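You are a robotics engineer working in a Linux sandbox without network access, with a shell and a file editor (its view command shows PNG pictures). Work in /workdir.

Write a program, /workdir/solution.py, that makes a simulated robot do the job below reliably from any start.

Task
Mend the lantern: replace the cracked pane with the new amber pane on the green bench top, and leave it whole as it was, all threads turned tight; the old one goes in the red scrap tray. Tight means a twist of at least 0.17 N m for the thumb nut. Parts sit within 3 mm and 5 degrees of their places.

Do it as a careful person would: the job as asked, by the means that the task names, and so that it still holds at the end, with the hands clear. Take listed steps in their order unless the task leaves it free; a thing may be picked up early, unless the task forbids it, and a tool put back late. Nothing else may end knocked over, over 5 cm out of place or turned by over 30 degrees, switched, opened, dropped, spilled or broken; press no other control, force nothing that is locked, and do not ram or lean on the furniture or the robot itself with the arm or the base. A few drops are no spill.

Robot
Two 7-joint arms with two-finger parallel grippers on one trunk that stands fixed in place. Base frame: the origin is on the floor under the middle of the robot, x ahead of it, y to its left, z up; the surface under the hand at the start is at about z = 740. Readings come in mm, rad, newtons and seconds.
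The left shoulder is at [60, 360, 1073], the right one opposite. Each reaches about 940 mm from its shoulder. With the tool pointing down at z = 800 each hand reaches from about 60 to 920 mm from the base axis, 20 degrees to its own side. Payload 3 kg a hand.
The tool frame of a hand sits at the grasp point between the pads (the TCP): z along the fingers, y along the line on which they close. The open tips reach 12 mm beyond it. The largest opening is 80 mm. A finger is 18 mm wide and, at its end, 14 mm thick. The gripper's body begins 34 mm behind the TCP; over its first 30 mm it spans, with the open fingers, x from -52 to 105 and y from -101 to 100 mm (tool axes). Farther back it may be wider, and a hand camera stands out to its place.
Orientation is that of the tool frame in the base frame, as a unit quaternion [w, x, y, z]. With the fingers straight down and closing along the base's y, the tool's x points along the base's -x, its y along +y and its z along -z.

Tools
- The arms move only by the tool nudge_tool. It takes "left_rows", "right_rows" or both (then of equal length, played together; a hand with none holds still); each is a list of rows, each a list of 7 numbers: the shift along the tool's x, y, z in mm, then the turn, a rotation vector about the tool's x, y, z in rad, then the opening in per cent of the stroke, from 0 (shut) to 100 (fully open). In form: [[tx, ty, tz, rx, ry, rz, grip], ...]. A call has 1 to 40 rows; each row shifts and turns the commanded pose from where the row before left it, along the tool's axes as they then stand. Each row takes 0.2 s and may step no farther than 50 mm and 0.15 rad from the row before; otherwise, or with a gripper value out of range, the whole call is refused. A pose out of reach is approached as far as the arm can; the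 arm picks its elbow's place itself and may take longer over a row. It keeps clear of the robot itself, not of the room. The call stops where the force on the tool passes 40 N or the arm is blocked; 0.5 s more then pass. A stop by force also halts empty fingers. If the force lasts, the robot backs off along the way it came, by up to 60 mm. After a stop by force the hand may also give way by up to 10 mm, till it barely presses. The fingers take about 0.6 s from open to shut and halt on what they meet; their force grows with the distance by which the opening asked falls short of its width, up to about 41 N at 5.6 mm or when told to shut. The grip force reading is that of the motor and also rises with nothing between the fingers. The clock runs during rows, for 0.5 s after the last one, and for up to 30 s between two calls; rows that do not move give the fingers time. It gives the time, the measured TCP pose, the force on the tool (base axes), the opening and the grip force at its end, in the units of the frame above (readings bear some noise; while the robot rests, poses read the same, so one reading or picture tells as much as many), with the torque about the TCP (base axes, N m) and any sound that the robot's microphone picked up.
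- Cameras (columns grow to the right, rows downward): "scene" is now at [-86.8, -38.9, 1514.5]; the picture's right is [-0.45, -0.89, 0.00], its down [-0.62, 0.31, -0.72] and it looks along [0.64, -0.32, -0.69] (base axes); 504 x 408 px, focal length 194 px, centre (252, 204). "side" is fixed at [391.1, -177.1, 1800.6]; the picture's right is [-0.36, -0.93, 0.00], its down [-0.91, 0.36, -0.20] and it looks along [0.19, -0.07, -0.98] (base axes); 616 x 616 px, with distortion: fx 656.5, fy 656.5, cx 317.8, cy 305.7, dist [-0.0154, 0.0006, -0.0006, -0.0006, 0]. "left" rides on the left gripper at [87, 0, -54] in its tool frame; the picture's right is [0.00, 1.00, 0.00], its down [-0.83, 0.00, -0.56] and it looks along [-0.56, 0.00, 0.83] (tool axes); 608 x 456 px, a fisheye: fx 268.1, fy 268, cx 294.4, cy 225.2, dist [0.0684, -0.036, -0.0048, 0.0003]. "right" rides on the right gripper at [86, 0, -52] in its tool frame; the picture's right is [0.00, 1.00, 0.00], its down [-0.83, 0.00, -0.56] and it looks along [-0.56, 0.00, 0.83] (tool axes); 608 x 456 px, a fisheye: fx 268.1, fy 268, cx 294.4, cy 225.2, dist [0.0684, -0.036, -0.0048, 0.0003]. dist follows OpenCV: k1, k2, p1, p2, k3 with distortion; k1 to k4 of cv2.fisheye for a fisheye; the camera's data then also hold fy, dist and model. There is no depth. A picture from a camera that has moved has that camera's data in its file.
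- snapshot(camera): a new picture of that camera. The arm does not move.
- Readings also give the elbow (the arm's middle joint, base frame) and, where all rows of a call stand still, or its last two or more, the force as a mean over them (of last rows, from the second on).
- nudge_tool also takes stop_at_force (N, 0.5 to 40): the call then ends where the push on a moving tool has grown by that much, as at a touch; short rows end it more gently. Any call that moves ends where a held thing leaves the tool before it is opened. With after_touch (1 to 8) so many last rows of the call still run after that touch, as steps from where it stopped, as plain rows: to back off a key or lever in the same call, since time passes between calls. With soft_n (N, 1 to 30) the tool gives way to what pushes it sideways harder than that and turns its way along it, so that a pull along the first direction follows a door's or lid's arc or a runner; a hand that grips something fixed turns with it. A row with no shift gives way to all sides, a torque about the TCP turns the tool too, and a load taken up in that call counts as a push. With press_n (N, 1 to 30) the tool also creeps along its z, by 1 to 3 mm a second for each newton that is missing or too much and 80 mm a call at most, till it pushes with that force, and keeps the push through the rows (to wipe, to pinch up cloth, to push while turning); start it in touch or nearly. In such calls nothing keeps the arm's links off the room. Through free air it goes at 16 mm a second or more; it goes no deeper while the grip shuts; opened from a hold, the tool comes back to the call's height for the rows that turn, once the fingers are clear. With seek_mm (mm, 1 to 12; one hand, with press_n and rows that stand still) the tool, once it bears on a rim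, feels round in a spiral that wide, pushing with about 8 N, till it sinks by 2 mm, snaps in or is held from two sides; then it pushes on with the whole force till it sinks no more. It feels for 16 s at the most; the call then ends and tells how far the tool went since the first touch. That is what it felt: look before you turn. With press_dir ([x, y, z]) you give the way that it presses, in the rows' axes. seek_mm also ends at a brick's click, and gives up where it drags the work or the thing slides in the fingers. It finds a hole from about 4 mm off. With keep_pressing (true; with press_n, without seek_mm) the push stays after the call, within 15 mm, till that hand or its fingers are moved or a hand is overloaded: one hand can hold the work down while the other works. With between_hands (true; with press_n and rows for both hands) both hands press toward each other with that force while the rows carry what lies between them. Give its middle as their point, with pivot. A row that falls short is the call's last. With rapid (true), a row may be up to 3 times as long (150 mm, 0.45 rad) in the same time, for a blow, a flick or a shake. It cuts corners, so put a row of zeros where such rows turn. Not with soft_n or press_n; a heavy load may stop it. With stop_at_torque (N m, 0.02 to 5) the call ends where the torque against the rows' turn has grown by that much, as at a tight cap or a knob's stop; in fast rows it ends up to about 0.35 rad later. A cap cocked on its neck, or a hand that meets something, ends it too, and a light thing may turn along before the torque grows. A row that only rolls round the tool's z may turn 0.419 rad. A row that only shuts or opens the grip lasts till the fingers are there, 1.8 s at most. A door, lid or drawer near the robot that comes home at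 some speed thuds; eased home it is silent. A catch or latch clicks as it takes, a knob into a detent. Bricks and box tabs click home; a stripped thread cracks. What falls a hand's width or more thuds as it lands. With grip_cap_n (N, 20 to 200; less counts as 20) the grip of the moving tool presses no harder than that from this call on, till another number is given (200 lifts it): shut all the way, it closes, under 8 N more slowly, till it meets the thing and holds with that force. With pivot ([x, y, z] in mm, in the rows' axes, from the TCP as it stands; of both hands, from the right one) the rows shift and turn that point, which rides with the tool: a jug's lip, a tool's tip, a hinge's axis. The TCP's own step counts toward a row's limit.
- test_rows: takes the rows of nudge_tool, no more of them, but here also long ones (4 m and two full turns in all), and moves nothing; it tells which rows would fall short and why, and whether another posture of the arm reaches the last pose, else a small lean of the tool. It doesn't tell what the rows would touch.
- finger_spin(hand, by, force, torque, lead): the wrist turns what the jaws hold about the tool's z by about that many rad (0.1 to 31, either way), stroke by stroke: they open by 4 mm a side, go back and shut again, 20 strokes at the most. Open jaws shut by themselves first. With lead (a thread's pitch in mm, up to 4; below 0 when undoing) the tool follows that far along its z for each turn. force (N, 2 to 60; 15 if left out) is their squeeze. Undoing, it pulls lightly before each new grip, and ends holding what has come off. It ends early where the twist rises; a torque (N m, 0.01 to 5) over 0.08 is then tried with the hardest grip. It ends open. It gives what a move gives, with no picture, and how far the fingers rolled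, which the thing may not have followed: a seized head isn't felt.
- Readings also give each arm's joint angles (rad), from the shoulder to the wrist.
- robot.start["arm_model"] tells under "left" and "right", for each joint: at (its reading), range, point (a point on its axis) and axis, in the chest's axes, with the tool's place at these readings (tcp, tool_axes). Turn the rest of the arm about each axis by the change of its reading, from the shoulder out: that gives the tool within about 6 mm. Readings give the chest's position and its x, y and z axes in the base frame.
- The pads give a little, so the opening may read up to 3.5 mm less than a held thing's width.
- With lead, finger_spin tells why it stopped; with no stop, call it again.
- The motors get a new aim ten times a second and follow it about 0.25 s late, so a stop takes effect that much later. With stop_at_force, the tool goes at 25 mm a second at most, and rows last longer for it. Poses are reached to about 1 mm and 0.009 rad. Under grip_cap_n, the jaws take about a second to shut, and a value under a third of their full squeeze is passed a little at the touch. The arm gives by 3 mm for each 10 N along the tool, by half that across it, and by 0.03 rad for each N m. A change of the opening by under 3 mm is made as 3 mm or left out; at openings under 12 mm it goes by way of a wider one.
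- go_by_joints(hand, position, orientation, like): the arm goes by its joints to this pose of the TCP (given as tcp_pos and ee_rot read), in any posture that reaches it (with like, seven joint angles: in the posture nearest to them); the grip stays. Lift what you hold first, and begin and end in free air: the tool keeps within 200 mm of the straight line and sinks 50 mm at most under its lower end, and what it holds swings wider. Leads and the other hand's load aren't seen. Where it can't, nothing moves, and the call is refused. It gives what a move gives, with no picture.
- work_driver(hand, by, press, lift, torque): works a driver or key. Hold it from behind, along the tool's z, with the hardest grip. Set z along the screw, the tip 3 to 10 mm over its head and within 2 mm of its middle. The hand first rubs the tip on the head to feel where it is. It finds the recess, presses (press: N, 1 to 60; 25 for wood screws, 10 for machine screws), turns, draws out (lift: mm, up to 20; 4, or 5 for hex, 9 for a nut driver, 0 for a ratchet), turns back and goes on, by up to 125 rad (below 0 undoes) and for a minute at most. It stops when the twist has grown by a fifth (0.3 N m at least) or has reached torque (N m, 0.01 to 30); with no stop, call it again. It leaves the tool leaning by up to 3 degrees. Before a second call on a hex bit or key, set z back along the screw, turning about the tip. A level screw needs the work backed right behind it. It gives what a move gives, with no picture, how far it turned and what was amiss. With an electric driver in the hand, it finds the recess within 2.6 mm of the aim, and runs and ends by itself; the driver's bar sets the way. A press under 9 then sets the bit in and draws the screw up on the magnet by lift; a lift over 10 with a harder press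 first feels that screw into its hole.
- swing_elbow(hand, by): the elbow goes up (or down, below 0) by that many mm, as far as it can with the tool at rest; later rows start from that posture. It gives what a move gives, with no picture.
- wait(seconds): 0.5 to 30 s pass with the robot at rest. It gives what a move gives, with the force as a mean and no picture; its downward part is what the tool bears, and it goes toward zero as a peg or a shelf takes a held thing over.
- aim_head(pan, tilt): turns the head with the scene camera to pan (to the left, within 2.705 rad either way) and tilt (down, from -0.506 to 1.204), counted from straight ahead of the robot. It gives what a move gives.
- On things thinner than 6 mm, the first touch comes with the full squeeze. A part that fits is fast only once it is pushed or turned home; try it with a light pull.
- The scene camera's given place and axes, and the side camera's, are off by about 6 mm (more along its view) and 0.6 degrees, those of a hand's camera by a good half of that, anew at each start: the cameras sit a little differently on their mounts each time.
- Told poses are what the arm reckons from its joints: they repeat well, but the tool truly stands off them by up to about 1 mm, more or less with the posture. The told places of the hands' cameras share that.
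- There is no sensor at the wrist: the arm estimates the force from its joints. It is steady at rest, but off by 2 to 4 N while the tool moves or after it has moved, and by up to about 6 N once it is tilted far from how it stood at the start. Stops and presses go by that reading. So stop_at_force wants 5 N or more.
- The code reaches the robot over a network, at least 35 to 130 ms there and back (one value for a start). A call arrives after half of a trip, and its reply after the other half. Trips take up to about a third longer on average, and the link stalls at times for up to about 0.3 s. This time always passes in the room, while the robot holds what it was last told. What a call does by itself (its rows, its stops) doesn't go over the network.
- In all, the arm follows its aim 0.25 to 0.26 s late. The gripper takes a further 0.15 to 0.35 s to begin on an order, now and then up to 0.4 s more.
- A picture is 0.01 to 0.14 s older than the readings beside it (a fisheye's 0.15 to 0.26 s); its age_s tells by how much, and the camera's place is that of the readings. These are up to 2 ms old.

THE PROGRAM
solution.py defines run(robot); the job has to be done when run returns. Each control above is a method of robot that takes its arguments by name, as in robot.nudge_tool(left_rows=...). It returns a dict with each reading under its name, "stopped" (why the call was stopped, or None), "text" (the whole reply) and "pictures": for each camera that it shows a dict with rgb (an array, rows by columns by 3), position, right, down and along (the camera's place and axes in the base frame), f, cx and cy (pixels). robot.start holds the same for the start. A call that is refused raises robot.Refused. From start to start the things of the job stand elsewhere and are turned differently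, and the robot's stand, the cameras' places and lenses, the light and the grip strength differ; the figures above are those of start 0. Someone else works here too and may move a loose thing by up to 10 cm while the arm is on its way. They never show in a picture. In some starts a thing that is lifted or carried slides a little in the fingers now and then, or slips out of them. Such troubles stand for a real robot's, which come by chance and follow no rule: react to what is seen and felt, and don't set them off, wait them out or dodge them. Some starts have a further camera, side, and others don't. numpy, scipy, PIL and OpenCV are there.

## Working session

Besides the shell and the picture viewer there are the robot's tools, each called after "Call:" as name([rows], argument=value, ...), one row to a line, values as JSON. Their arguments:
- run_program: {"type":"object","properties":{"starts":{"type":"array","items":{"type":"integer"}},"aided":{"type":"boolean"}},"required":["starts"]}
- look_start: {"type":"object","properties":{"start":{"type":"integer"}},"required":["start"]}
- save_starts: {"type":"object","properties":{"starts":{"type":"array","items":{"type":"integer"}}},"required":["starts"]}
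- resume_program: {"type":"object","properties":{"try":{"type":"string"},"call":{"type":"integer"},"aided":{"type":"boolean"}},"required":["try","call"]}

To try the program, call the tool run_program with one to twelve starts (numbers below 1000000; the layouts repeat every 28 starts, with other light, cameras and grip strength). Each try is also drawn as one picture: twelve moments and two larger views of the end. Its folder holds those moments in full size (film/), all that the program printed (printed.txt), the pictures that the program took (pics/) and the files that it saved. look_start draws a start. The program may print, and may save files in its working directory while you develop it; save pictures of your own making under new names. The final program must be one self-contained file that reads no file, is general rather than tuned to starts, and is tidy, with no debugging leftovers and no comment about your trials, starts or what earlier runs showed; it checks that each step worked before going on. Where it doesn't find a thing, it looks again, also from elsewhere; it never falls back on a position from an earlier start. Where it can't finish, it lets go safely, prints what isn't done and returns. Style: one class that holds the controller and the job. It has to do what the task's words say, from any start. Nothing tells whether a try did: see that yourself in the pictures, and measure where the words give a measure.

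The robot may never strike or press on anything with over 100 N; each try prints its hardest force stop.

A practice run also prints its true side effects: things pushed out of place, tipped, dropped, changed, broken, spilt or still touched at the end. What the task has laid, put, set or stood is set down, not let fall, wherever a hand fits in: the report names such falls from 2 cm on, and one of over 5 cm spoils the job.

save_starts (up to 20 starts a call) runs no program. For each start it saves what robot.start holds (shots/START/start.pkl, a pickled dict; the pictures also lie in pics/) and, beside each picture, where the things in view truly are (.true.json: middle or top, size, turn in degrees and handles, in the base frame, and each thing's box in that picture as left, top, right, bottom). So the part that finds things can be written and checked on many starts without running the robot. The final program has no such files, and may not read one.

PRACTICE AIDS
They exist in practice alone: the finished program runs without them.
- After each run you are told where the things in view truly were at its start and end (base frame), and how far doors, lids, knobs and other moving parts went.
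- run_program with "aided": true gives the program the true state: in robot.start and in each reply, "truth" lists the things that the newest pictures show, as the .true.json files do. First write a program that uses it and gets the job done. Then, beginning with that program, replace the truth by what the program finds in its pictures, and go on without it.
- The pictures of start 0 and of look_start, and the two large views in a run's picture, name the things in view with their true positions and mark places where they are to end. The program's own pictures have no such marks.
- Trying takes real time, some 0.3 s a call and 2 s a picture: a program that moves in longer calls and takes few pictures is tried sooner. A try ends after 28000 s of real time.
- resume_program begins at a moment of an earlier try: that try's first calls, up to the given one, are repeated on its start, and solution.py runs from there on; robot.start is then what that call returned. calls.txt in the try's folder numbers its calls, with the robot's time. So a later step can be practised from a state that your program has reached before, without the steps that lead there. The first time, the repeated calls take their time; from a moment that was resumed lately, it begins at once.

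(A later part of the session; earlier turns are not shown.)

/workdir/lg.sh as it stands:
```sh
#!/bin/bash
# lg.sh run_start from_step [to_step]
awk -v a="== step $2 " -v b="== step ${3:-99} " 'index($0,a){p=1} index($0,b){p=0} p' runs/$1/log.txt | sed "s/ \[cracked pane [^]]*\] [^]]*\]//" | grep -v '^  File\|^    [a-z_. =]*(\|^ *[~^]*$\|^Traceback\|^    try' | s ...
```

Call:
run_program(starts=[2,3,4,5,7,10,12,13,15,18,19,25], aided=true)

```text
start 2: the program ran to its end; ended at 753 s after 394 calls; force stops 0; side effects: none; picture: runs/035_start2/film.png
truly, at the start (base frame, mm): white lantern middle [512.0, -215.0, 807.0], turned -75.0 degrees; amber pane middle [562.0, -202.0, 795.0], turned -75.0 degrees; amber pane middle [498.0, -165.0, 795.0], turned 15.0 degrees; amber pane middle [525.0, -266.0, 795.0], turned 15.0 degrees; amber pane middle [620.0, -555.0, 791.0], turned -90.0 degrees; lantern frame middle [512.0, -215.0, 847.0], turned -75.0 degrees; lantern roof middle [512.0, -215.0, 878.0], turned -75.0 degrees; thumb nut middle [448.0, -178.0, 871.0], turned -75.0 degrees; thumb nut middle [575.0, -252.0, 871.0], turned -75.0 degrees; cracked pane middle [461.0, -229.0, 795.0], turned -75.0 degrees; red scrap tray top [477.0, -440.0, 744.0], turned 138.0 degrees; red scrap tray middle [477.0, -440.0, 752.0], turned 138.0 degrees; leaflet middle [712.0, -220.0, 885.0], turned -85.0 degrees
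truly, at the end (base frame, mm): white lantern middle [507.0, -215.0, 807.0], turned -78.0 degrees; amber pane middle [558.0, -204.0, 795.0], turned -78.0 degrees; amber pane middle [496.0, -164.0, 795.0], turned 12.0 degrees; amber pane middle [456.0, -226.0, 795.0], turned 102.0 degrees; lantern frame middle [507.0, -214.0, 847.0], turned -78.0 degrees; lantern roof middle [507.0, -214.0, 878.0], turned -78.0 degrees; thumb nut middle [445.0, -175.0, 871.0], turned -47.0 degrees; thumb nut middle [569.0, -255.0, 871.0], turned -51.0 degrees; cracked pane middle [472.0, -449.0, 746.0], turned 153.0 degrees; red scrap tray top [474.0, -445.0, 744.0], turned 138.0 degrees; red scrap tray middle [474.0, -445.0, 752.0], turned 138.0 degrees
The lantern is mended.

start 3: the program ran to its end; ended at 396 s after 160 calls; force stops 0; side effects: none; picture: runs/035_start3/film.png
truly, at the start (base frame, mm): white lantern middle [443.0, -189.0, 807.0], turned -93.0 degrees; amber pane middle [446.0, -137.0, 795.0], turned -3.0 degrees; amber pane middle [441.0, -241.0, 795.0], turned -3.0 degrees; amber pane middle [520.0, -605.0, 791.0], turned -90.0 degrees; lantern frame middle [443.0, -189.0, 847.0], turned -93.0 degrees; lantern roof middle [443.0, -189.0, 878.0], turned -93.0 degrees; thumb nut middle [394.0, -135.0, 871.0], turned -93.0 degrees; thumb nut middle [493.0, -244.0, 871.0], turned -93.0 degrees; cracked pane middle [391.0, -187.0, 795.0], turned -93.0 degrees; red scrap tray top [502.0, -452.0, 744.0], turned 9.0 degrees; red scrap tray middle [502.0, -452.0, 752.0], turned 9.0 degrees; leaflet middle [696.0, -161.0, 885.0], turned -93.0 degrees; light switch rocker middle [785.0, 150.0, 1193.0], turned to 7.0 degrees (shut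 -7.0, open 7.0)
truly, at the end (base frame, mm): white lantern middle [444.0, -187.0, 807.0], turned -91.0 degrees; amber pane middle [496.0, -188.0, 795.0], turned -91.0 degrees; amber pane middle [445.0, -135.0, 795.0], turned -1.0 degrees; amber pane middle [444.0, -239.0, 795.0], turned -1.0 degrees; amber pane middle [520.0, -605.0, 791.0], turned -90.0 degrees; lantern frame middle [377.0, -151.0, 805.0], turned -30.0 degrees; lantern roof middle [532.0, -4.0, 764.0], turned -105.0 degrees; thumb nut middle [308.0, -132.0, 751.0], turned -75.0 degrees; thumb nut middle [435.0, -325.0, 751.0], turned 46.0 degrees; cracked pane middle [393.0, -186.0, 795.0], turned -91.0 degrees; red scrap tray top [502.0, -452.0, 744.0], turned 9.0 degrees; red scrap tray middle [502.0, -452.0, 752.0], turned 9.0 degrees
truly, parts that move: light switch rocker turns from -7 (shut) to 7 (open) degrees: 7 at the start, 7 to 7 on the way, 7 at the end
Stopped: the frame can't be found. Not done: take off the frame, put the cracked pane in the tray, put in the new pane, put on the frame, put on the roof, screw on the first nut, screw on the second nut, draw back.

start 4: the program ran to its end; ended at 728 s after 410 calls; force stops 0; side effects: none; picture: runs/035_start4/film.png
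truly, at the start (base frame, mm): white lantern middle [613.0, 298.0, 807.0], turned -113.0 degrees; amber pane middle [661.0, 278.0, 795.0], turned -113.0 degrees; amber pane middle [593.0, 250.0, 795.0], turned -23.0 degrees; amber pane middle [866.0, 81.0, 791.0], turned -45.0 degrees; lantern frame middle [613.0, 298.0, 847.0], turned -113.0 degrees; lantern roof middle [613.0, 298.0, 878.0], turned -113.0 degrees; thumb nut middle [585.0, 366.0, 871.0], turned -113.0 degrees; thumb nut middle [641.0, 230.0, 871.0], turned -113.0 degrees; cracked pane middle [565.0, 318.0, 795.0], turned -113.0 degrees; red scrap tray top [742.0, 50.0, 744.0], turned -133.0 degrees
truly, at the end (base frame, mm): white lantern middle [615.0, 298.0, 807.0], turned -112.0 degrees; amber pane middle [663.0, 278.0, 795.0], turned -113.0 degrees; amber pane middle [596.0, 250.0, 795.0], turned -22.0 degrees; amber pane middle [567.0, 318.0, 795.0], turned -112.0 degrees; lantern frame middle [614.0, 298.0, 847.0], turned -112.0 degrees; lantern roof middle [615.0, 298.0, 878.0], turned -112.0 degrees; thumb nut middle [587.0, 366.0, 871.0], turned -25.0 degrees; thumb nut middle [643.0, 230.0, 871.0], turned -19.0 degrees; cracked pane middle [739.0, 45.0, 746.0], turned -28.0 degrees; red scrap tray top [742.0, 50.0, 744.0], turned -133.0 degrees
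truly, parts that move: light switch rocker turns from -7 (shut) to 7 (open) degrees: 7 at the start, 7 to 7 on the way, 7 at the end
The lantern is mended.

start 5: the program ran to its end; ended at 710 s after 402 calls; force stops 0; side effects: none; picture: runs/035_start5/film.png
truly, at the start (base frame, mm): white lantern middle [610.0, 149.0, 807.0], turned -65.0 degrees; amber pane middle [588.0, 196.0, 795.0], turned 25.0 degrees; amber pane middle [632.0, 101.0, 795.0], turned 25.0 degrees; amber pane middle [866.0, -60.0, 791.0], turned -45.0 degrees; lantern frame middle [610.0, 149.0, 847.0], turned -65.0 degrees; lantern roof middle [610.0, 149.0, 878.0], turned -65.0 degrees; thumb nut middle [541.0, 174.0, 871.0], turned -65.0 degrees; thumb nut middle [679.0, 123.0, 871.0], turned -65.0 degrees; cracked pane middle [563.0, 127.0, 795.0], turned -65.0 degrees; red scrap tray top [694.0, -102.0, 744.0], turned 130.0 degrees; leaflet middle [682.0, 389.0, 885.0], turned -41.0 degrees; light switch rocker middle [520.0, 662.0, 1193.0], turned to 7.0 degrees (shut -7.0, open 7.0); red scrap tray middle [694.0, -102.0, 752.0], turned 130.0 degrees
truly, at the end (base frame, mm): white lantern middle [613.0, 149.0, 807.0], turned -68.0 degrees; amber pane middle [632.0, 101.0, 795.0], turned 22.0 degrees; amber pane middle [565.0, 129.0, 795.0], turned -67.0 degrees; lantern frame middle [613.0, 148.0, 847.0], turned -67.0 degrees; lantern roof middle [613.0, 149.0, 878.0], turned -67.0 degrees; thumb nut middle [545.0, 177.0, 871.0], turned 42.0 degrees; thumb nut middle [681.0, 121.0, 871.0], turned 64.0 degrees; cracked pane middle [689.0, -105.0, 746.0], turned -50.0 degrees; red scrap tray top [691.0, -104.0, 744.0], turned 130.0 degrees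; light switch rocker middle [520.0, 662.0, 1193.0], turned to 7.0 degrees (shut -7.0, open 7.0); leaflet middle [682.0, 389.0, 885.0], turned -41.0 degrees
truly, parts that move: light switch rocker turns from -7 (shut) to 7 (open) degrees: 7 at the start, 7 to 7 on the way, 7 at the end
The lantern is mended.

start 7: the program ran to its end; ended at 807 s after 475 calls; force stops 0; side effects: none; picture: runs/035_start7/film.png
truly, at the start (base frame, mm): white lantern middle [422.0, -163.0, 807.0], turned -131.0 degrees; amber pane middle [461.0, -197.0, 795.0], turned -131.0 degrees; amber pane middle [456.0, -124.0, 795.0], turned -41.0 degrees; amber pane middle [387.0, -202.0, 795.0], turned -41.0 degrees; amber pane middle [520.0, -505.0, 791.0], turned -90.0 degrees; lantern frame middle [422.0, -163.0, 847.0], turned -131.0 degrees; lantern roof middle [422.0, -163.0, 878.0], turned -131.0 degrees; thumb nut middle [417.0, -89.0, 871.0], turned -131.0 degrees; thumb nut middle [426.0, -236.0, 871.0], turned -131.0 degrees; cracked pane middle [382.0, -129.0, 795.0], turned -131.0 degrees; red scrap tray top [392.0, -396.0, 744.0], turned 174.0 degrees; leaflet middle [686.0, -42.0, 885.0], turned -93.0 degrees; red scrap tray middle [392.0, -396.0, 752.0], turned 174.0 degrees
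truly, at the end (base frame, mm): white lantern middle [413.0, -160.0, 807.0], turned -137.0 degrees; amber pane middle [451.0, -125.0, 795.0], turned -47.0 degrees; amber pane middle [374.0, -195.0, 795.0], turned -47.0 degrees; amber pane middle [377.0, -122.0, 795.0], turned 43.0 degrees; lantern frame middle [413.0, -160.0, 847.0], turned -137.0 degrees; lantern roof middle [412.0, -160.0, 878.0], turned -137.0 degrees; thumb nut middle [416.0, -87.0, 871.0], turned -105.0 degrees; thumb nut middle [410.0, -234.0, 871.0], turned -76.0 degrees; cracked pane middle [394.0, -386.0, 746.0], turned 174.0 degrees; red scrap tray top [392.0, -396.0, 744.0], turned 174.0 degrees; red scrap tray middle [392.0, -396.0, 752.0], turned 174.0 degrees
The lantern is mended.

start 10: the program ran to its end; ended at 509 s after 239 calls; force stops 0; side effects: ln pane4 on the floor; picture: runs/035_start10/film.png
truly, at the start (base frame, mm): white lantern middle [616.0, 270.0, 807.0], turned -9.0 degrees; amber pane middle [565.0, 278.0, 795.0], turned 81.0 degrees; amber pane middle [866.0, 11.0, 791.0], turned -45.0 degrees; lantern frame middle [616.0, 270.0, 847.0], turned -9.0 degrees; lantern roof middle [616.0, 270.0, 878.0], turned -9.0 degrees; thumb nut middle [556.0, 227.0, 871.0], turned -9.0 degrees; thumb nut middle [676.0, 313.0, 871.0], turned -9.0 degrees; cracked pane middle [608.0, 219.0, 795.0], turned -9.0 degrees; red scrap tray top [772.0, -61.0, 744.0], turned 120.0 degrees; leaflet middle [700.0, 452.0, 885.0], turned -44.0 degrees
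truly, at the end (base frame, mm): white lantern middle [619.0, 270.0, 807.0], turned -7.0 degrees; amber pane middle [626.0, 322.0, 795.0], turned -7.0 degrees; amber pane middle [567.0, 276.0, 795.0], turned 83.0 degrees; amber pane middle [671.0, 263.0, 795.0], turned 83.0 degrees; amber pane middle [278.0, 767.0, 2.0], turned -143.0 degrees; lantern frame middle [592.0, 86.0, 747.0], turned -180.0 degrees; lantern roof middle [448.0, 342.0, 764.0], turned 0.0 degrees; thumb nut middle [481.0, 150.0, 751.0], turned 150.0 degrees; thumb nut middle [465.0, 213.0, 751.0], turned 131.0 degrees; cracked pane middle [768.0, -62.0, 746.0], turned -60.0 degrees; red scrap tray top [769.0, -63.0, 744.0], turned 120.0 degrees; light switch rocker middle [520.0, 732.0, 1193.0], turned to 7.0 degrees (shut -7.0, open 7.0)
truly, parts that move: light switch rocker turns from -7 (shut) to 7 (open) degrees: 7 at the start, 7 to 7 on the way, 7 at the end
Stopped: the new pane can't be found. Not done: put in the new pane, put on the frame, put on the roof, screw on the first nut, screw on the second nut, draw back.

start 12: the program ran to its end; ended at 727 s after 375 calls; force stops 0; side effects: none; picture: runs/035_start12/film.png
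truly, at the start (base frame, mm): white lantern middle [594.0, 235.0, 807.0], turned -45.0 degrees; amber pane middle [557.0, 272.0, 795.0], turned 45.0 degrees; amber pane middle [866.0, 81.0, 791.0], turned -45.0 degrees; lantern frame middle [594.0, 235.0, 847.0], turned -45.0 degrees; lantern roof middle [594.0, 235.0, 878.0], turned -45.0 degrees; thumb nut middle [520.0, 235.0, 871.0], turned -45.0 degrees; thumb nut middle [667.0, 235.0, 871.0], turned -45.0 degrees; cracked pane middle [557.0, 198.0, 795.0], turned -45.0 degrees; red scrap tray top [733.0, 30.0, 744.0], turned -41.0 degrees; leaflet middle [679.0, 485.0, 885.0], turned -59.0 degrees; red scrap tray middle [733.0, 30.0, 752.0], turned -41.0 degrees
truly, at the end (base frame, mm): white lantern middle [596.0, 241.0, 807.0], turned -53.0 degrees; amber pane middle [564.0, 283.0, 795.0], turned 37.0 degrees; amber pane middle [627.0, 199.0, 795.0], turned 37.0 degrees; amber pane middle [554.0, 209.0, 795.0], turned -53.0 degrees; lantern frame middle [596.0, 241.0, 847.0], turned 127.0 degrees; lantern roof middle [595.0, 242.0, 878.0], turned -53.0 degrees; thumb nut middle [523.0, 251.0, 871.0], turned 54.0 degrees; thumb nut middle [668.0, 231.0, 871.0], turned 69.0 degrees; cracked pane middle [738.0, 42.0, 746.0], turned -26.0 degrees; red scrap tray top [733.0, 30.0, 744.0], turned -41.0 degrees; leaflet middle [679.0, 485.0, 885.0], turned -59.0 degrees
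The lantern is mended.

start 13: the program ran to its end; ended at 754 s after 432 calls; force stops 0; side effects: none; picture: runs/035_start13/film.png
truly, at the start (base frame, mm): white lantern middle [635.0, 135.0, 807.0], turned -54.0 degrees; amber pane middle [605.0, 177.0, 795.0], turned 36.0 degrees; amber pane middle [666.0, 93.0, 795.0], turned 36.0 degrees; amber pane middle [866.0, -60.0, 791.0], turned -45.0 degrees; lantern frame middle [635.0, 135.0, 847.0], turned -54.0 degrees; lantern roof middle [635.0, 135.0, 878.0], turned -54.0 degrees; thumb nut middle [563.0, 146.0, 871.0], turned -54.0 degrees; thumb nut middle [708.0, 123.0, 871.0], turned -54.0 degrees; cracked pane middle [593.0, 104.0, 795.0], turned -54.0 degrees; red scrap tray top [778.0, -170.0, 744.0], turned -45.0 degrees; leaflet middle [666.0, 402.0, 885.0], turned -40.0 degrees; light switch rocker middle [520.0, 662.0, 1193.0], turned to 7.0 degrees (shut -7.0, open 7.0); red scrap tray middle [778.0, -170.0, 752.0], turned -45.0 degrees
truly, at the end (base frame, mm): white lantern middle [633.0, 136.0, 807.0], turned -57.0 degrees; amber pane middle [604.0, 180.0, 795.0], turned 33.0 degrees; amber pane middle [661.0, 93.0, 795.0], turned 33.0 degrees; amber pane middle [589.0, 108.0, 795.0], turned -57.0 degrees; lantern frame middle [632.0, 137.0, 847.0], turned -57.0 degrees; lantern roof middle [632.0, 137.0, 878.0], turned -57.0 degrees; thumb nut middle [561.0, 151.0, 871.0], turned 2.0 degrees; thumb nut middle [705.0, 121.0, 871.0], turned 38.0 degrees; cracked pane middle [776.0, -170.0, 746.0], turned -120.0 degrees; red scrap tray top [778.0, -170.0, 744.0], turned -45.0 degrees; light switch rocker middle [520.0, 662.0, 1193.0], turned to 7.0 degrees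 (shut -7.0, open 7.0); leaflet middle [666.0, 402.0, 885.0], turned -40.0 degrees
truly, parts that move: light switch rocker turns from -7 (shut) to 7 (open) degrees: 7 at the start, 7 to 7 on the way, 7 at the end
The lantern is mended.

start 15: the program ran to its end; ended at 879 s after 516 calls; force stops 0; side effects: none; picture: runs/035_start15/film.png
truly, at the start (base frame, mm): white lantern middle [593.0, -220.0, 807.0], turned -61.0 degrees; amber pane middle [568.0, -175.0, 795.0], turned 29.0 degrees; amber pane middle [570.0, -605.0, 791.0], turned -90.0 degrees; lantern frame middle [593.0, -220.0, 847.0], turned -61.0 degrees; lantern roof middle [593.0, -220.0, 878.0], turned -61.0 degrees; thumb nut middle [522.0, -200.0, 871.0], turned -61.0 degrees; thumb nut middle [664.0, -240.0, 871.0], turned -61.0 degrees; cracked pane middle [547.0, -246.0, 795.0], turned -61.0 degrees; red scrap tray top [423.0, -524.0, 744.0], turned -47.0 degrees; red scrap tray middle [423.0, -524.0, 752.0], turned -47.0 degrees; leaflet middle [769.0, -150.0, 885.0], turned -90.0 degrees
truly, at the end (base frame, mm): white lantern middle [593.0, -217.0, 807.0], turned -61.0 degrees; amber pane middle [567.0, -171.0, 795.0], turned 29.0 degrees; amber pane middle [547.0, -242.0, 795.0], turned -61.0 degrees; lantern frame middle [593.0, -217.0, 847.0], turned -61.0 degrees; lantern roof middle [593.0, -217.0, 878.0], turned -61.0 degrees; thumb nut middle [522.0, -196.0, 871.0], turned -44.0 degrees; thumb nut middle [663.0, -237.0, 871.0], turned 134.0 degrees; cracked pane middle [416.0, -531.0, 746.0], turned -32.0 degrees; red scrap tray top [420.0, -528.0, 744.0], turned -47.0 degrees; red scrap tray middle [420.0, -528.0, 752.0], turned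 -47.0 degrees
The lantern is mended.

start 18: the program ran to its end; ended at 780 s after 453 calls; force stops 0; side effects: none; picture: runs/035_start18/film.png
truly, at the start (base frame, mm): white lantern middle [634.0, 257.0, 807.0], turned -36.0 degrees; amber pane middle [592.0, 288.0, 795.0], turned 54.0 degrees; amber pane middle [902.0, -25.0, 791.0], turned -45.0 degrees; lantern frame middle [634.0, 257.0, 847.0], turned -36.0 degrees; lantern roof middle [634.0, 257.0, 878.0], turned -36.0 degrees; thumb nut middle [561.0, 246.0, 871.0], turned -36.0 degrees; thumb nut middle [707.0, 268.0, 871.0], turned -36.0 degrees; cracked pane middle [603.0, 215.0, 795.0], turned -36.0 degrees; red scrap tray top [711.0, 24.0, 744.0], turned 119.0 degrees; light switch rocker middle [555.0, 697.0, 1193.0], turned to 7.0 degrees (shut -7.0, open 7.0); leaflet middle [748.0, 407.0, 885.0], turned -42.0 degrees
truly, at the end (base frame, mm): white lantern middle [634.0, 258.0, 807.0], turned -39.0 degrees; amber pane middle [593.0, 291.0, 795.0], turned 51.0 degrees; amber pane middle [601.0, 218.0, 795.0], turned -39.0 degrees; lantern frame middle [634.0, 258.0, 847.0], turned -38.0 degrees; lantern roof middle [634.0, 258.0, 878.0], turned -39.0 degrees; thumb nut middle [561.0, 250.0, 871.0], turned 81.0 degrees; thumb nut middle [707.0, 266.0, 871.0], turned 145.0 degrees; cracked pane middle [706.0, 19.0, 746.0], turned -46.0 degrees; red scrap tray top [708.0, 21.0, 744.0], turned 119.0 degrees
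truly, parts that move: light switch rocker turns from -7 (shut) to 7 (open) degrees: 7 at the start, 7 to 7 on the way, 7 at the end
The lantern is mended.

start 19: the program ran to its end; ended at 729 s after 408 calls; force stops 0; side effects: none; picture: runs/035_start19/film.png
truly, at the start (base frame, mm): white lantern middle [517.0, 338.0, 807.0], turned -55.0 degrees; amber pane middle [487.0, 381.0, 795.0], turned 35.0 degrees; amber pane middle [546.0, 296.0, 795.0], turned 35.0 degrees; amber pane middle [866.0, 81.0, 791.0], turned -45.0 degrees; lantern frame middle [517.0, 338.0, 847.0], turned -55.0 degrees; lantern roof middle [517.0, 338.0, 878.0], turned -55.0 degrees; thumb nut middle [444.0, 351.0, 871.0], turned -55.0 degrees; thumb nut middle [589.0, 325.0, 871.0], turned -55.0 degrees; cracked pane middle [474.0, 309.0, 795.0], turned -55.0 degrees; red scrap tray top [660.0, 128.0, 744.0], turned 149.0 degrees; red scrap tray middle [660.0, 128.0, 752.0], turned 149.0 degrees; leaflet middle [707.0, 478.0, 885.0], turned -37.0 degrees
truly, at the end (base frame, mm): white lantern middle [520.0, 345.0, 807.0], turned -60.0 degrees; amber pane middle [495.0, 390.0, 795.0], turned 30.0 degrees; amber pane middle [547.0, 300.0, 795.0], turned 30.0 degrees; amber pane middle [561.0, 203.0, 757.0], turned -17.0 degrees; lantern frame middle [521.0, 345.0, 847.0], turned -60.0 degrees; lantern roof middle [520.0, 346.0, 878.0], turned -60.0 degrees; thumb nut middle [449.0, 364.0, 871.0], turned 55.0 degrees; thumb nut middle [592.0, 326.0, 871.0], turned 59.0 degrees; cracked pane middle [663.0, 137.0, 746.0], turned -16.0 degrees; red scrap tray top [659.0, 124.0, 744.0], turned 149.0 degrees
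The lantern is mended.

start 25: the program ran to its end; ended at 754 s after 414 calls; force stops 0; side effects: none; picture: runs/035_start25/film.png
truly, at the start (base frame, mm): white lantern middle [425.0, -257.0, 807.0], turned -140.0 degrees; amber pane middle [465.0, -223.0, 795.0], turned -50.0 degrees; amber pane middle [385.0, -290.0, 795.0], turned -50.0 degrees; amber pane middle [520.0, -605.0, 791.0], turned -90.0 degrees; lantern frame middle [425.0, -257.0, 847.0], turned -140.0 degrees; lantern roof middle [425.0, -257.0, 878.0], turned -140.0 degrees; thumb nut middle [432.0, -183.0, 871.0], turned -140.0 degrees; thumb nut middle [418.0, -330.0, 871.0], turned -140.0 degrees; cracked pane middle [392.0, -217.0, 795.0], turned -140.0 degrees; red scrap tray top [380.0, -620.0, 744.0], turned -90.0 degrees; leaflet middle [673.0, -138.0, 885.0], turned -79.0 degrees; red scrap tray middle [380.0, -620.0, 752.0], turned -90.0 degrees; light switch rocker middle [785.0, 150.0, 1193.0], turned to 7.0 degrees (shut -7.0, open 7.0)
truly, at the end (base frame, mm): white lantern middle [421.0, -254.0, 807.0], turned -144.0 degrees; amber pane middle [464.0, -224.0, 795.0], turned -54.0 degrees; amber pane middle [379.0, -284.0, 795.0], turned -54.0 degrees; amber pane middle [391.0, -212.0, 795.0], turned 36.0 degrees; lantern frame middle [421.0, -254.0, 847.0], turned -144.0 degrees; lantern roof middle [421.0, -254.0, 878.0], turned -144.0 degrees; thumb nut middle [433.0, -182.0, 871.0], turned -105.0 degrees; thumb nut middle [410.0, -327.0, 871.0], turned -71.0 degrees; cracked pane middle [381.0, -619.0, 746.0], turned 165.0 degrees; red scrap tray top [380.0, -620.0, 744.0], turned -90.0 degrees
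truly, parts that move: light switch rocker turns from -7 (shut) to 7 (open) degrees: 7 at the start, 7 to 7 on the way, 7 at the end
The lantern is mended.
```

```bash
cd /workdir && python sm.py 035 12; W=190 ./lg.sh 035_start19 6 7 | tail -n 32
```

```text
start2 6#162:seek | 9#212:seek | 10#355:off [ 3.41 -0.93 0.91] tilt 0 0 | 10#357:off [ 3.29 -1.12 0.91] tilt 0 0 
start3 4#119:Slipped('the frame slipped out of the fingers') take_off park set_ | 4#120:find 
start4 1#53:off [-0.5 -0.15 -5.8 ] tilt 0 1 | 1#56:off [-0.41 0.92 -5.7 ] tilt 1 0 | 10#339:off [-2.94 -2.07 -1.39] tilt 0 0 | 10#343:off [-3.23 -1.32 -1.19] tilt 0 0 | 10#345:off [-3.27 -0.96 -1.19] tilt 0 0 | 10#347:off [-3.4 -0.69 -1.1 ] tilt 0 0 | 10#349:off [-3.4 -0.33 -1.1 ] tilt 0 0 | 10#351:off [-3.58 -0.05 -1. ] tilt 0 0 | 10#362:off [-2.78 2.76 0.89] tilt 0 1 | 10#364:off [-2.35 2.87 0.8 ] tilt 0 0 | 10#366:off [-2.52 3.06 1. ] tilt 0 0 | 10#368:off [-2.56 3.66 0.9 ] tilt 0 0 15
start5  
start7  
start10 3#149:off [ 0.33 0.76 -4.1 ] tilt 0 0 | 6#210:Slipped('the new pane slipped out of the fingers') put_on seat tra | 6#211:find 
start12 10#300:seek 
start13 9#215:Slipped('a thumb nut slipped out of the fingers') put_on lift move | 9#216:find | 10#334:seek 
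start15 9#270:seek | 10#488:off [3.31 1.18 0.55] tilt 0 1 | 10#496:off [2.74 0.13 2.45] tilt 0 1 
start18  
start19 6#155:off [ -6.16 -12.04 -22.6 ] tilt 11 0 | 6#162:off [-1.96 -3.86 -0.7 ] tilt 0 0 | 6#165:Slipped('the new pane slipped out of the fingers') put_on seat tra | 6#166:find 
start25 6#164:seek | 8#192:off [ 0.09 0.03 -4.19] tilt 1 0 
  #164 [355] 5  p[524.3, 187.0, 855.3] F[-2.7, -1.0, -0.6] Mz-0.25 w4.7 q7 1.323
 > seat 
  #165 [356] 23  p[523.3, 187.5, 970.8] F[-1.3, 0.1, -0.3] Mz-0.25 w0.0 q7 1.388 row 5: the held thing left the tool
EXC Slipped('the new pane slipped out of the fingers') put_on seat travel play
 > recover
  #166 [359] 10  p[523.0, 187.7, 1020.6] F[-0.2, -1.6, -0.1] Mz-0.13 w21.8 q7 1.405
 > find the new pane
  #167 [364] 18  p[493.1, 195.5, 1000.1] F[-0.8, -0.7, -0.6] Mz-0.16 w21.8 q7 0.052
  #168 snap [amber pane [561.0, 203.0, 757.0] -17.0 tilt86]
    fit pane 1v share 0.16 n14 (474.6,310.0,752.0 -55.3) moved[0.26 0.18 0.  ] err[-13.43 -72.03   0.5 ] -0.3
    fit pane 1v share 0.00 n0 (863.1,83.1,748.0 -45.1) moved[0. 0. 0.] err[200.13 -53.88  45.5 ] -29.1 tilt90
  #169 [368] 12  p[439.2, 55.1, 1001.0] F[-2.5, -0.2, -0.4] Mz-0.04 w21.8 q7 0.323
  #170 snap [amber pane [561.0, 203.0, 757.0] -17.0 tilt86]
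    fit pane 1v share 0.17 n14 (472.8,308.9,752.0 -56.1) moved[-1.48 -0.85  0.  ] err[-15.17 -73.06   0.5 ] -1.1
    fit pane 1v share 0.00 n0 (863.1,83.1,748.0 -45.1) moved[0. 0. 0.] err[200.13 -53.88  45.5 ] -29.1 tilt90
  #171 [371] 13  p[435.3, 378.9, 998.7] F[-1.0, -0.8, -1.1] Mz-0.07 w21.8 q7 -0.176
  #172 snap [amber pane [561.0, 203.0, 757.0] -17.0 tilt86]
    fit pane 1v share 0.25 n19 (472.7,308.6,752.0 -54.5) moved[-1.61 -1.18  0.  ] err[-15.3  -73.39   0.5 ] 0.5
    fit pane 1v share 0.00 n0 (863.1,83.1,748.0 -45.1) moved[0. 0. 0.] err[200.13 -53.88  45.5 ] -29.1 tilt90
  #173 [376] 17  p[673.0, 168.7, 999.2] F[-2.9, 0.9, -0.5] Mz0.03 w21.8 q7 -1.705
  #174 snap [amber pane [561.0, 203.0, 757.0] -17.0 tilt86]
    fit pane 1v share 0.00 n0 (474.3,309.8,752.0 -54.9) moved[0. 0. 0.] err[-13.69 -72.21   0.5 ] 0.1
    fit pane 1v share 0.58 n66 (864.0,85.4,748.0 -45.0) moved[0.88 2.23 0.  ] err[201.01 -51.65  45.5 ] -29.0 tilt90
  #175 [380] 16  p[722.0, 132.5, 934.4] F[-2.5, -0.7, -1.1] Mz0.07 w21.8 q7 -0.251
  #176 snap [amber pane [561.0, 203.0, 757.0] -17.0 tilt86]
  #177 [383] 15  p[718.3, 131.4, 933.9] F[-0.8, 0.3, 0.8] Mz-0.08 w21.8 q7 1.045
  #178 snap [amber pane [561.0, 203.0, 757.0] -17.0 tilt86]
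  #179 [388] 18  p[674.1, -8.6, 1000.1] F[-1.6, -1.7, 1.0] Mz0.16 w21.8 q7 -0.01
  #180 snap [amber pane [561.0, 203.0, 757.0] -17.0 tilt86]
    fit pane 3v share 0.49 n27 (473.3,309.2,752.0 -57.1) moved[-0.99 -0.58  0.  ] err[-73.68  13.21   0.5 ] -2.1
    fit pane 3v share 0.08 n27 (864.7,82.4,748.0 -43.5) moved[ 1.55 -0.76  0.  ] err[201.68 -54.63  45.5 ] -27.5 tilt90
== step 6 put in the new pane call 180 t 388 real 345 cpu 24
```

```bash
cd /workdir && W=190 ./lg.sh 035_start10 6 7 | head -n 42 | tail -n 34; echo; W=200 ./lg.sh 035_start3 4 | head -n 16 | tail -n 10
```

```text
 > lift
  #199 [421] 5  p[842.3, 33.3, 860.5] F[3.2, -0.1, -1.6] Mz-0.18 w4.7 q7 -0.56
 > regrasp
  #200 [428] 22  p[407.5, 213.0, 848.3] F[1.7, -0.2, -1.4] Mz-0.07 w4.7 q7 -2.224
  #201 snap
 > check_hold 
    hold [ 3.93  0.   83.86] [-0.701, -0.0, -3.062]
  #202 [429] 5 SF p[407.4, 212.9, 825.1] F[1.0, -0.6, -0.2] Mz0.06 w4.7 q7 -2.365
  #203 [431] 7 SF p[407.5, 212.9, 817.5] F[1.0, 0.4, 1.2] Mz-0.07 w4.7 q7 -2.412 row 7: force
  #204 [432] 3 SF p[407.3, 213.0, 817.5] F[0.3, 0.6, -0.1] Mz-0.09 w4.7 q7 -2.416 row 3: force
  #205 [434] 1  p[407.4, 212.9, 817.5] F[0.9, -1.2, -0.7] Mz-0.05 w12.5 q7 -2.396
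  #206 [436] 7  p[415.7, 180.2, 818.3] F[0.4, 0.0, -1.3] Mz0.0 w12.5 q7 -0.82
  #207 [437] 4  p[415.7, 180.4, 818.3] F[0.4, 0.1, -1.3] Mz-0.01 w4.7 q7 -0.822
  #208 snap
    pane_shift -0.0 true [-1.38  0.6  44.  ]
 > lift
  #209 [439] 5  p[415.6, 180.8, 854.6] F[0.3, -0.1, -1.3] Mz-0.03 w4.7 q7 -0.829
 > seat 
  #210 [441] 17  p[488.5, 194.2, 970.5] F[0.4, 0.4, -1.7] Mz-0.07 w0.0 q7 -0.494 heard: thud row 8: the held thing left the tool
EXC Slipped('the new pane slipped out of the fingers') put_on seat travel play
 > recover
  #211 [444] 10  p[488.5, 194.0, 1020.2] F[-1.1, 0.4, -1.2] Mz0.02 w21.8 q7 -0.497 heard: thud
 > find the new pane
  #212 [446] 8  p[515.2, 345.3, 999.9] F[-0.1, -0.6, -1.0] Mz-0.1 w21.8 q7 -0.312
  #213 snap [amber pane [278.0, 767.0, 2.0] -143.0 tilt90]
    fit pane 1v share 0.15 n10 (612.0,220.1,752.0 -7.0) moved[0.29 2.4  0.  ] err[ 45.03 -55.9    0.5 ] -0.0
    fit pane 1v share 0.00 n0 (864.7,9.6,748.0 -45.4) moved[0. 0. 0.] err[96.68 71.59 45.5 ] 14.6 tilt90
  #214 [449] 11  p[348.5, 248.7, 999.8] F[-0.7, -0.1, -0.9] Mz0.03 w21.8 q7 -0.049
  #215 snap [amber pane [278.0, 767.0, 2.0] -143.0 tilt90]
    fit pane 1v share 0.00 n0 (611.7,217.7,752.0 -7.2) moved[0. 0. 0.] err[ 44.75 -58.31   0.5 ] -0.2
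    fit pane 1v share 0.11 n12 (864.5,7.9,748.0 -44.7) moved[-0.14 -1.69  0.  ] err[96.54 69.9  45.5 ] 15.3 tilt90
  #216 [452] 10  p[294.2, 108.7, 999.7] F[0.3, -0.1, -1.2] Mz-0.01 w21.8 q7 0.271
  #217 snap [amber pane [278.0, 767.0, 2.0] -143.0 tilt90]
    fit pane 1v share 0.24 n18 (611.7,217.1,752.0 -6.1) moved[-0.03 -0.56  0.  ] err[ 44.71 -58.87   0.5 ] 0.9

  #116 [286] 6 SF p[443.3, -238.7, 854.0] F[2.0, 1.2, 1.4] Mz0.0 w41.6 q7 -0.346
  #117 [287] 1  p[443.2, -238.8, 853.9] F[2.2, 0.7, 1.5] Mz0.01 w23.4 q7 -0.346
 > lift
  #118 [289] 7  p[442.5, -239.0, 905.8] F[-1.0, 1.8, -1.5] Mz-0.33 w23.4 q7 -0.293
 > park
  #119 [293] 34  p[404.8, -119.3, 910.1] F[1.1, -1.9, 1.0] Mz-0.13 w0.0 q7 -1.131 row 12: the held thing left the tool
EXC Slipped('the frame slipped out of the fingers') take_off park set_down travel play
 > recover
  #120 [296] 10  p[405.1, -119.0, 959.4] F[2.1, 0.3, 0.6] Mz-0.25 w42.0 q7 -1.15
 > find the frame
```

```bash
cd /workdir; wc -l src/*.py; cat src/a_geometry.py src/b_models.py
```

```text
   91 src/a_geometry.py
   75 src/b_models.py
  312 src/c_vision.py
  231 src/d_job.py
  258 src/e_job.py
  453 src/f_job.py
 1420 total
"""Mend the lantern: take it apart, swap the cracked pane and put it together again.

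One arm does the work and looks with its own camera. Parts are found by their colours and then
placed exactly by fitting the edges of a small solid model to the pictures. Lengths are in mm,
angles in rad, and a pose is a 4 x 4 matrix in the base frame.
"""
from types import SimpleNamespace as Record

import cv2
import numpy as np
from scipy.spatial.transform import Rotation

# ---------------------------------------------------------------------------------- poses

UP = np.array([0.0, 0.0, 1.0])


def pose(place=(0, 0, 0), turn=(0, 0, 0)):
    """The pose with this origin and this rotation vector."""
    T = np.eye(4)
    T[:3, :3] = Rotation.from_rotvec(turn).as_matrix()
    T[:3, 3] = place
    return T


def upright(x, y, z, yaw):
    return pose((x, y, z), (0, 0, yaw))


def tool_down(place, yaw):
    """The tool pointing down, its x (the camera's side) toward yaw."""
    return pose(place, (0, 0, yaw)) @ pose(turn=(np.pi, 0, 0))


def shifted(T, by):
    return pose(by) @ T


def raised(T, by):
    return shifted(T, (0, 0, by))


def at_height(T, z):
    return raised(T, z - T[2, 3])


def inverse(T):
    return np.linalg.inv(T)


def carry_points(T, points):
    return np.asarray(points, float) @ T[:3, :3].T + T[:3, 3]


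def yaw_of(T):
    return np.arctan2(T[1, 0], T[0, 0])


def heading(yaw):
    return np.array([np.cos(yaw), np.sin(yaw), 0.0])


def bearing(vector):
    return np.arctan2(vector[1], vector[0])


def wrapped(angle, period=2 * np.pi):
    return (angle + period / 2) % period - period / 2


def turn_between(A, B):
    """The rotation vector from A to B, in A's axes."""
    return Rotation.from_matrix(A[:3, :3].T @ B[:3, :3]).as_rotvec()


def levelled(T):
    return upright(*T[:3, 3], yaw_of(T))


def tilt_of(T):
    return np.arccos(np.clip(T[2, 2], -1, 1))


def gap(A, B):
    """The level distance between two poses."""
    return np.linalg.norm(A[:2, 3] - B[:2, 3])


def unit(vectors):
    return vectors / (np.linalg.norm(vectors, axis=-1, keepdims=True) + 1e-9)


# --------------------------------------------------------------------------------- models

# How the sides and the top of each material look, once the bench top is scaled to its colour here.
COLOURS = {"bench": ((92, 120, 105), (92, 120, 105)), "black": ((20, 20, 20), (38, 40, 40)),
           "wood": ((42, 33, 23), (88, 67, 56)), "white": ((125, 128, 127), (125, 128, 127)),
           "amber": ((100, 70, 28), (150, 95, 28)), "brass": ((45, 42, 12), (120, 100, 45)),
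           "red": ((108, 21, 20), (130, 30, 30)), "pine": ((85, 80, 55), (185, 170, 125)),
           "hand": ((0, 0, 0), (0, 0, 0))}
MATERIALS = list(COLOURS)
PALETTE = np.array(list(COLOURS.values()), float)
# The range of log(red / green), log(blue / green) and brightness in which each is recognised.
TINTS = {"bench": ((-0.5, -0.13), (-0.32, -0.03), (22, 175)), "black": ((-0.11, 0.13), (-0.13, 0.13), (0, 75)),
         "wood": ((0.12, 0.45), (-0.4, -0.06), (15, 110)), "white": ((-0.12, 0.14), (-0.14, 0.12), (80, 400)),
         "amber": ((0.2, 0.9), (-2.5, -0.42), (30, 220)), "brass": ((-0.05, 0.32), (-2.5, -0.42), (40, 400)),
         "red": ((0.5, 3.0), (-0.3, 0.3), (20, 200)), "pine": ((0.02, 0.25), (-0.45, -0.16), (105, 400))}


def solid(material, x, y, z, round_=False, sharp=True):
    """A box or an upright cylinder between these bounds; sharp if its edges can be trusted."""
    low, high = np.sort(np.array([x, y, z], float)).T
    return Record(material=MATERIALS.index(material), middle=(low + high) / 2,
                  half=(high - low) / 2, round=round_, sharp=sharp)


def rod(material, radius, z, x=0.0, y=0.0, sharp=True):
    return solid(material, (x - radius, x + radius), (y - radius, y + radius), z, True, sharp)


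def moved(solids, T):
    """The solids in a pose that turns them by right angles only."""
    return [Record(**{**vars(s), "middle": carry_points(T, s.middle), "half": np.abs(T[:3, :3]) @ s.half})
            for s in solids]


def thing(solids, T, **more):
    return Record(solids=solids, T=T, **more)


def ring(material, outer, inner, z):
    """Four bars around an opening; outer and inner are the half sizes in x and y."""
    return ([solid(material, (-outer[0], outer[0]), (s * inner[1], s * outer[1]), z) for s in (-1, 1)]
            + [solid(material, (s * inner[0], s * outer[0]), (-inner[1], inner[1]), z) for s in (-1, 1)])


def fingers(width):
    """The fingers at this opening, in the tool frame."""
    return ([solid("hand", (-10, 10), (s * width / 2, s * (width / 2 + 14)), (-10, 11)) for s in (-1, 1)]
            + [solid("hand", (-11, 11), (s * (width / 2 + 4), s * (width / 2 + 28)), (-36, -8)) for s in (-1, 1)])


PALM = [solid("hand", (-52, 27), (-101, 101), (-50, -36))]  # what hides things from the hand's camera
HAND = [solid("hand", (-25, 25), (-101, 101), (-100, -34)), solid("hand", (-52, 0), (-22, 22), (-100, -47)),
        solid("hand", (0, 72), (-22, 22), (-110, -68)), solid("hand", (70, 105), (-22, 22), (-100, -47)),
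        rod("hand", 50, (-270, -100))]

# Every part has its origin in the middle of its underside.
WALL = 52.0  # from the lantern's axis to its panes, and to its studs in x and y
PANE_TOP, POST_TOP, STUD_TOP = 87.0, 100.0, 134.0
SEAT = {"pane": 12.0, "frame": 100.0, "roof": 114.0, "nut": 120.0}  # heights in the lantern
STUDS = [(-WALL, -WALL), (WALL, WALL)]
POSTS = [solid("white", (a * 42, a * 62), (b * 42, b * 62), (12, POST_TOP)) for a in (-1, 1) for b in (-1, 1)]
BODY = [solid("white", (-68, 68), (-68, 68), (0, 12)), rod("white", 20, (12, 62), sharp=False), *POSTS,
        *[rod("brass", 3, (POST_TOP, STUD_TOP - 2), x, y) for x, y in STUDS]]
PANE = [solid("amber", (-46.5, 46.5), (-2.5, 2.5), (0, PANE_TOP))]
FRAME = ring("wood", (64, 64), (40, 40), (0, 14))
ROOF = [solid("black", (-64, 64), (-64, 64), (0, 6)), rod("black", 34, (6, 16), sharp=False),
        rod("black", 22, (16, 26), sharp=False), rod("black", 13.5, (26, 48), sharp=False)]
NUT = [rod("brass", 12.2, (8, 19)), rod("brass", 8, (0, 8)), rod("brass", 9, (21.9, 22))]
RACK = [solid("pine", (-61.5, 61.5), (-21.5, 21.5), (-8, 16))]
TRAY = ring("red", (85, 75), (81, 71), (0, 25)) + [solid("red", (-81, 81), (-71, 71), (0, 4), sharp=False)]

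ROOM_WALL = [solid("white", (-600, 600), (0, 10), (0, 500))]
BOARD = [solid("white", (-210, 210), (-1.5, 1.5), (0, 300))]  # the leaflet is a tent of two of these
BOARDS = [pose((0, -66.5, 0), (-0.262, 0, 0)), pose((0, 89, 0), (0.262, 0, 0))]
```

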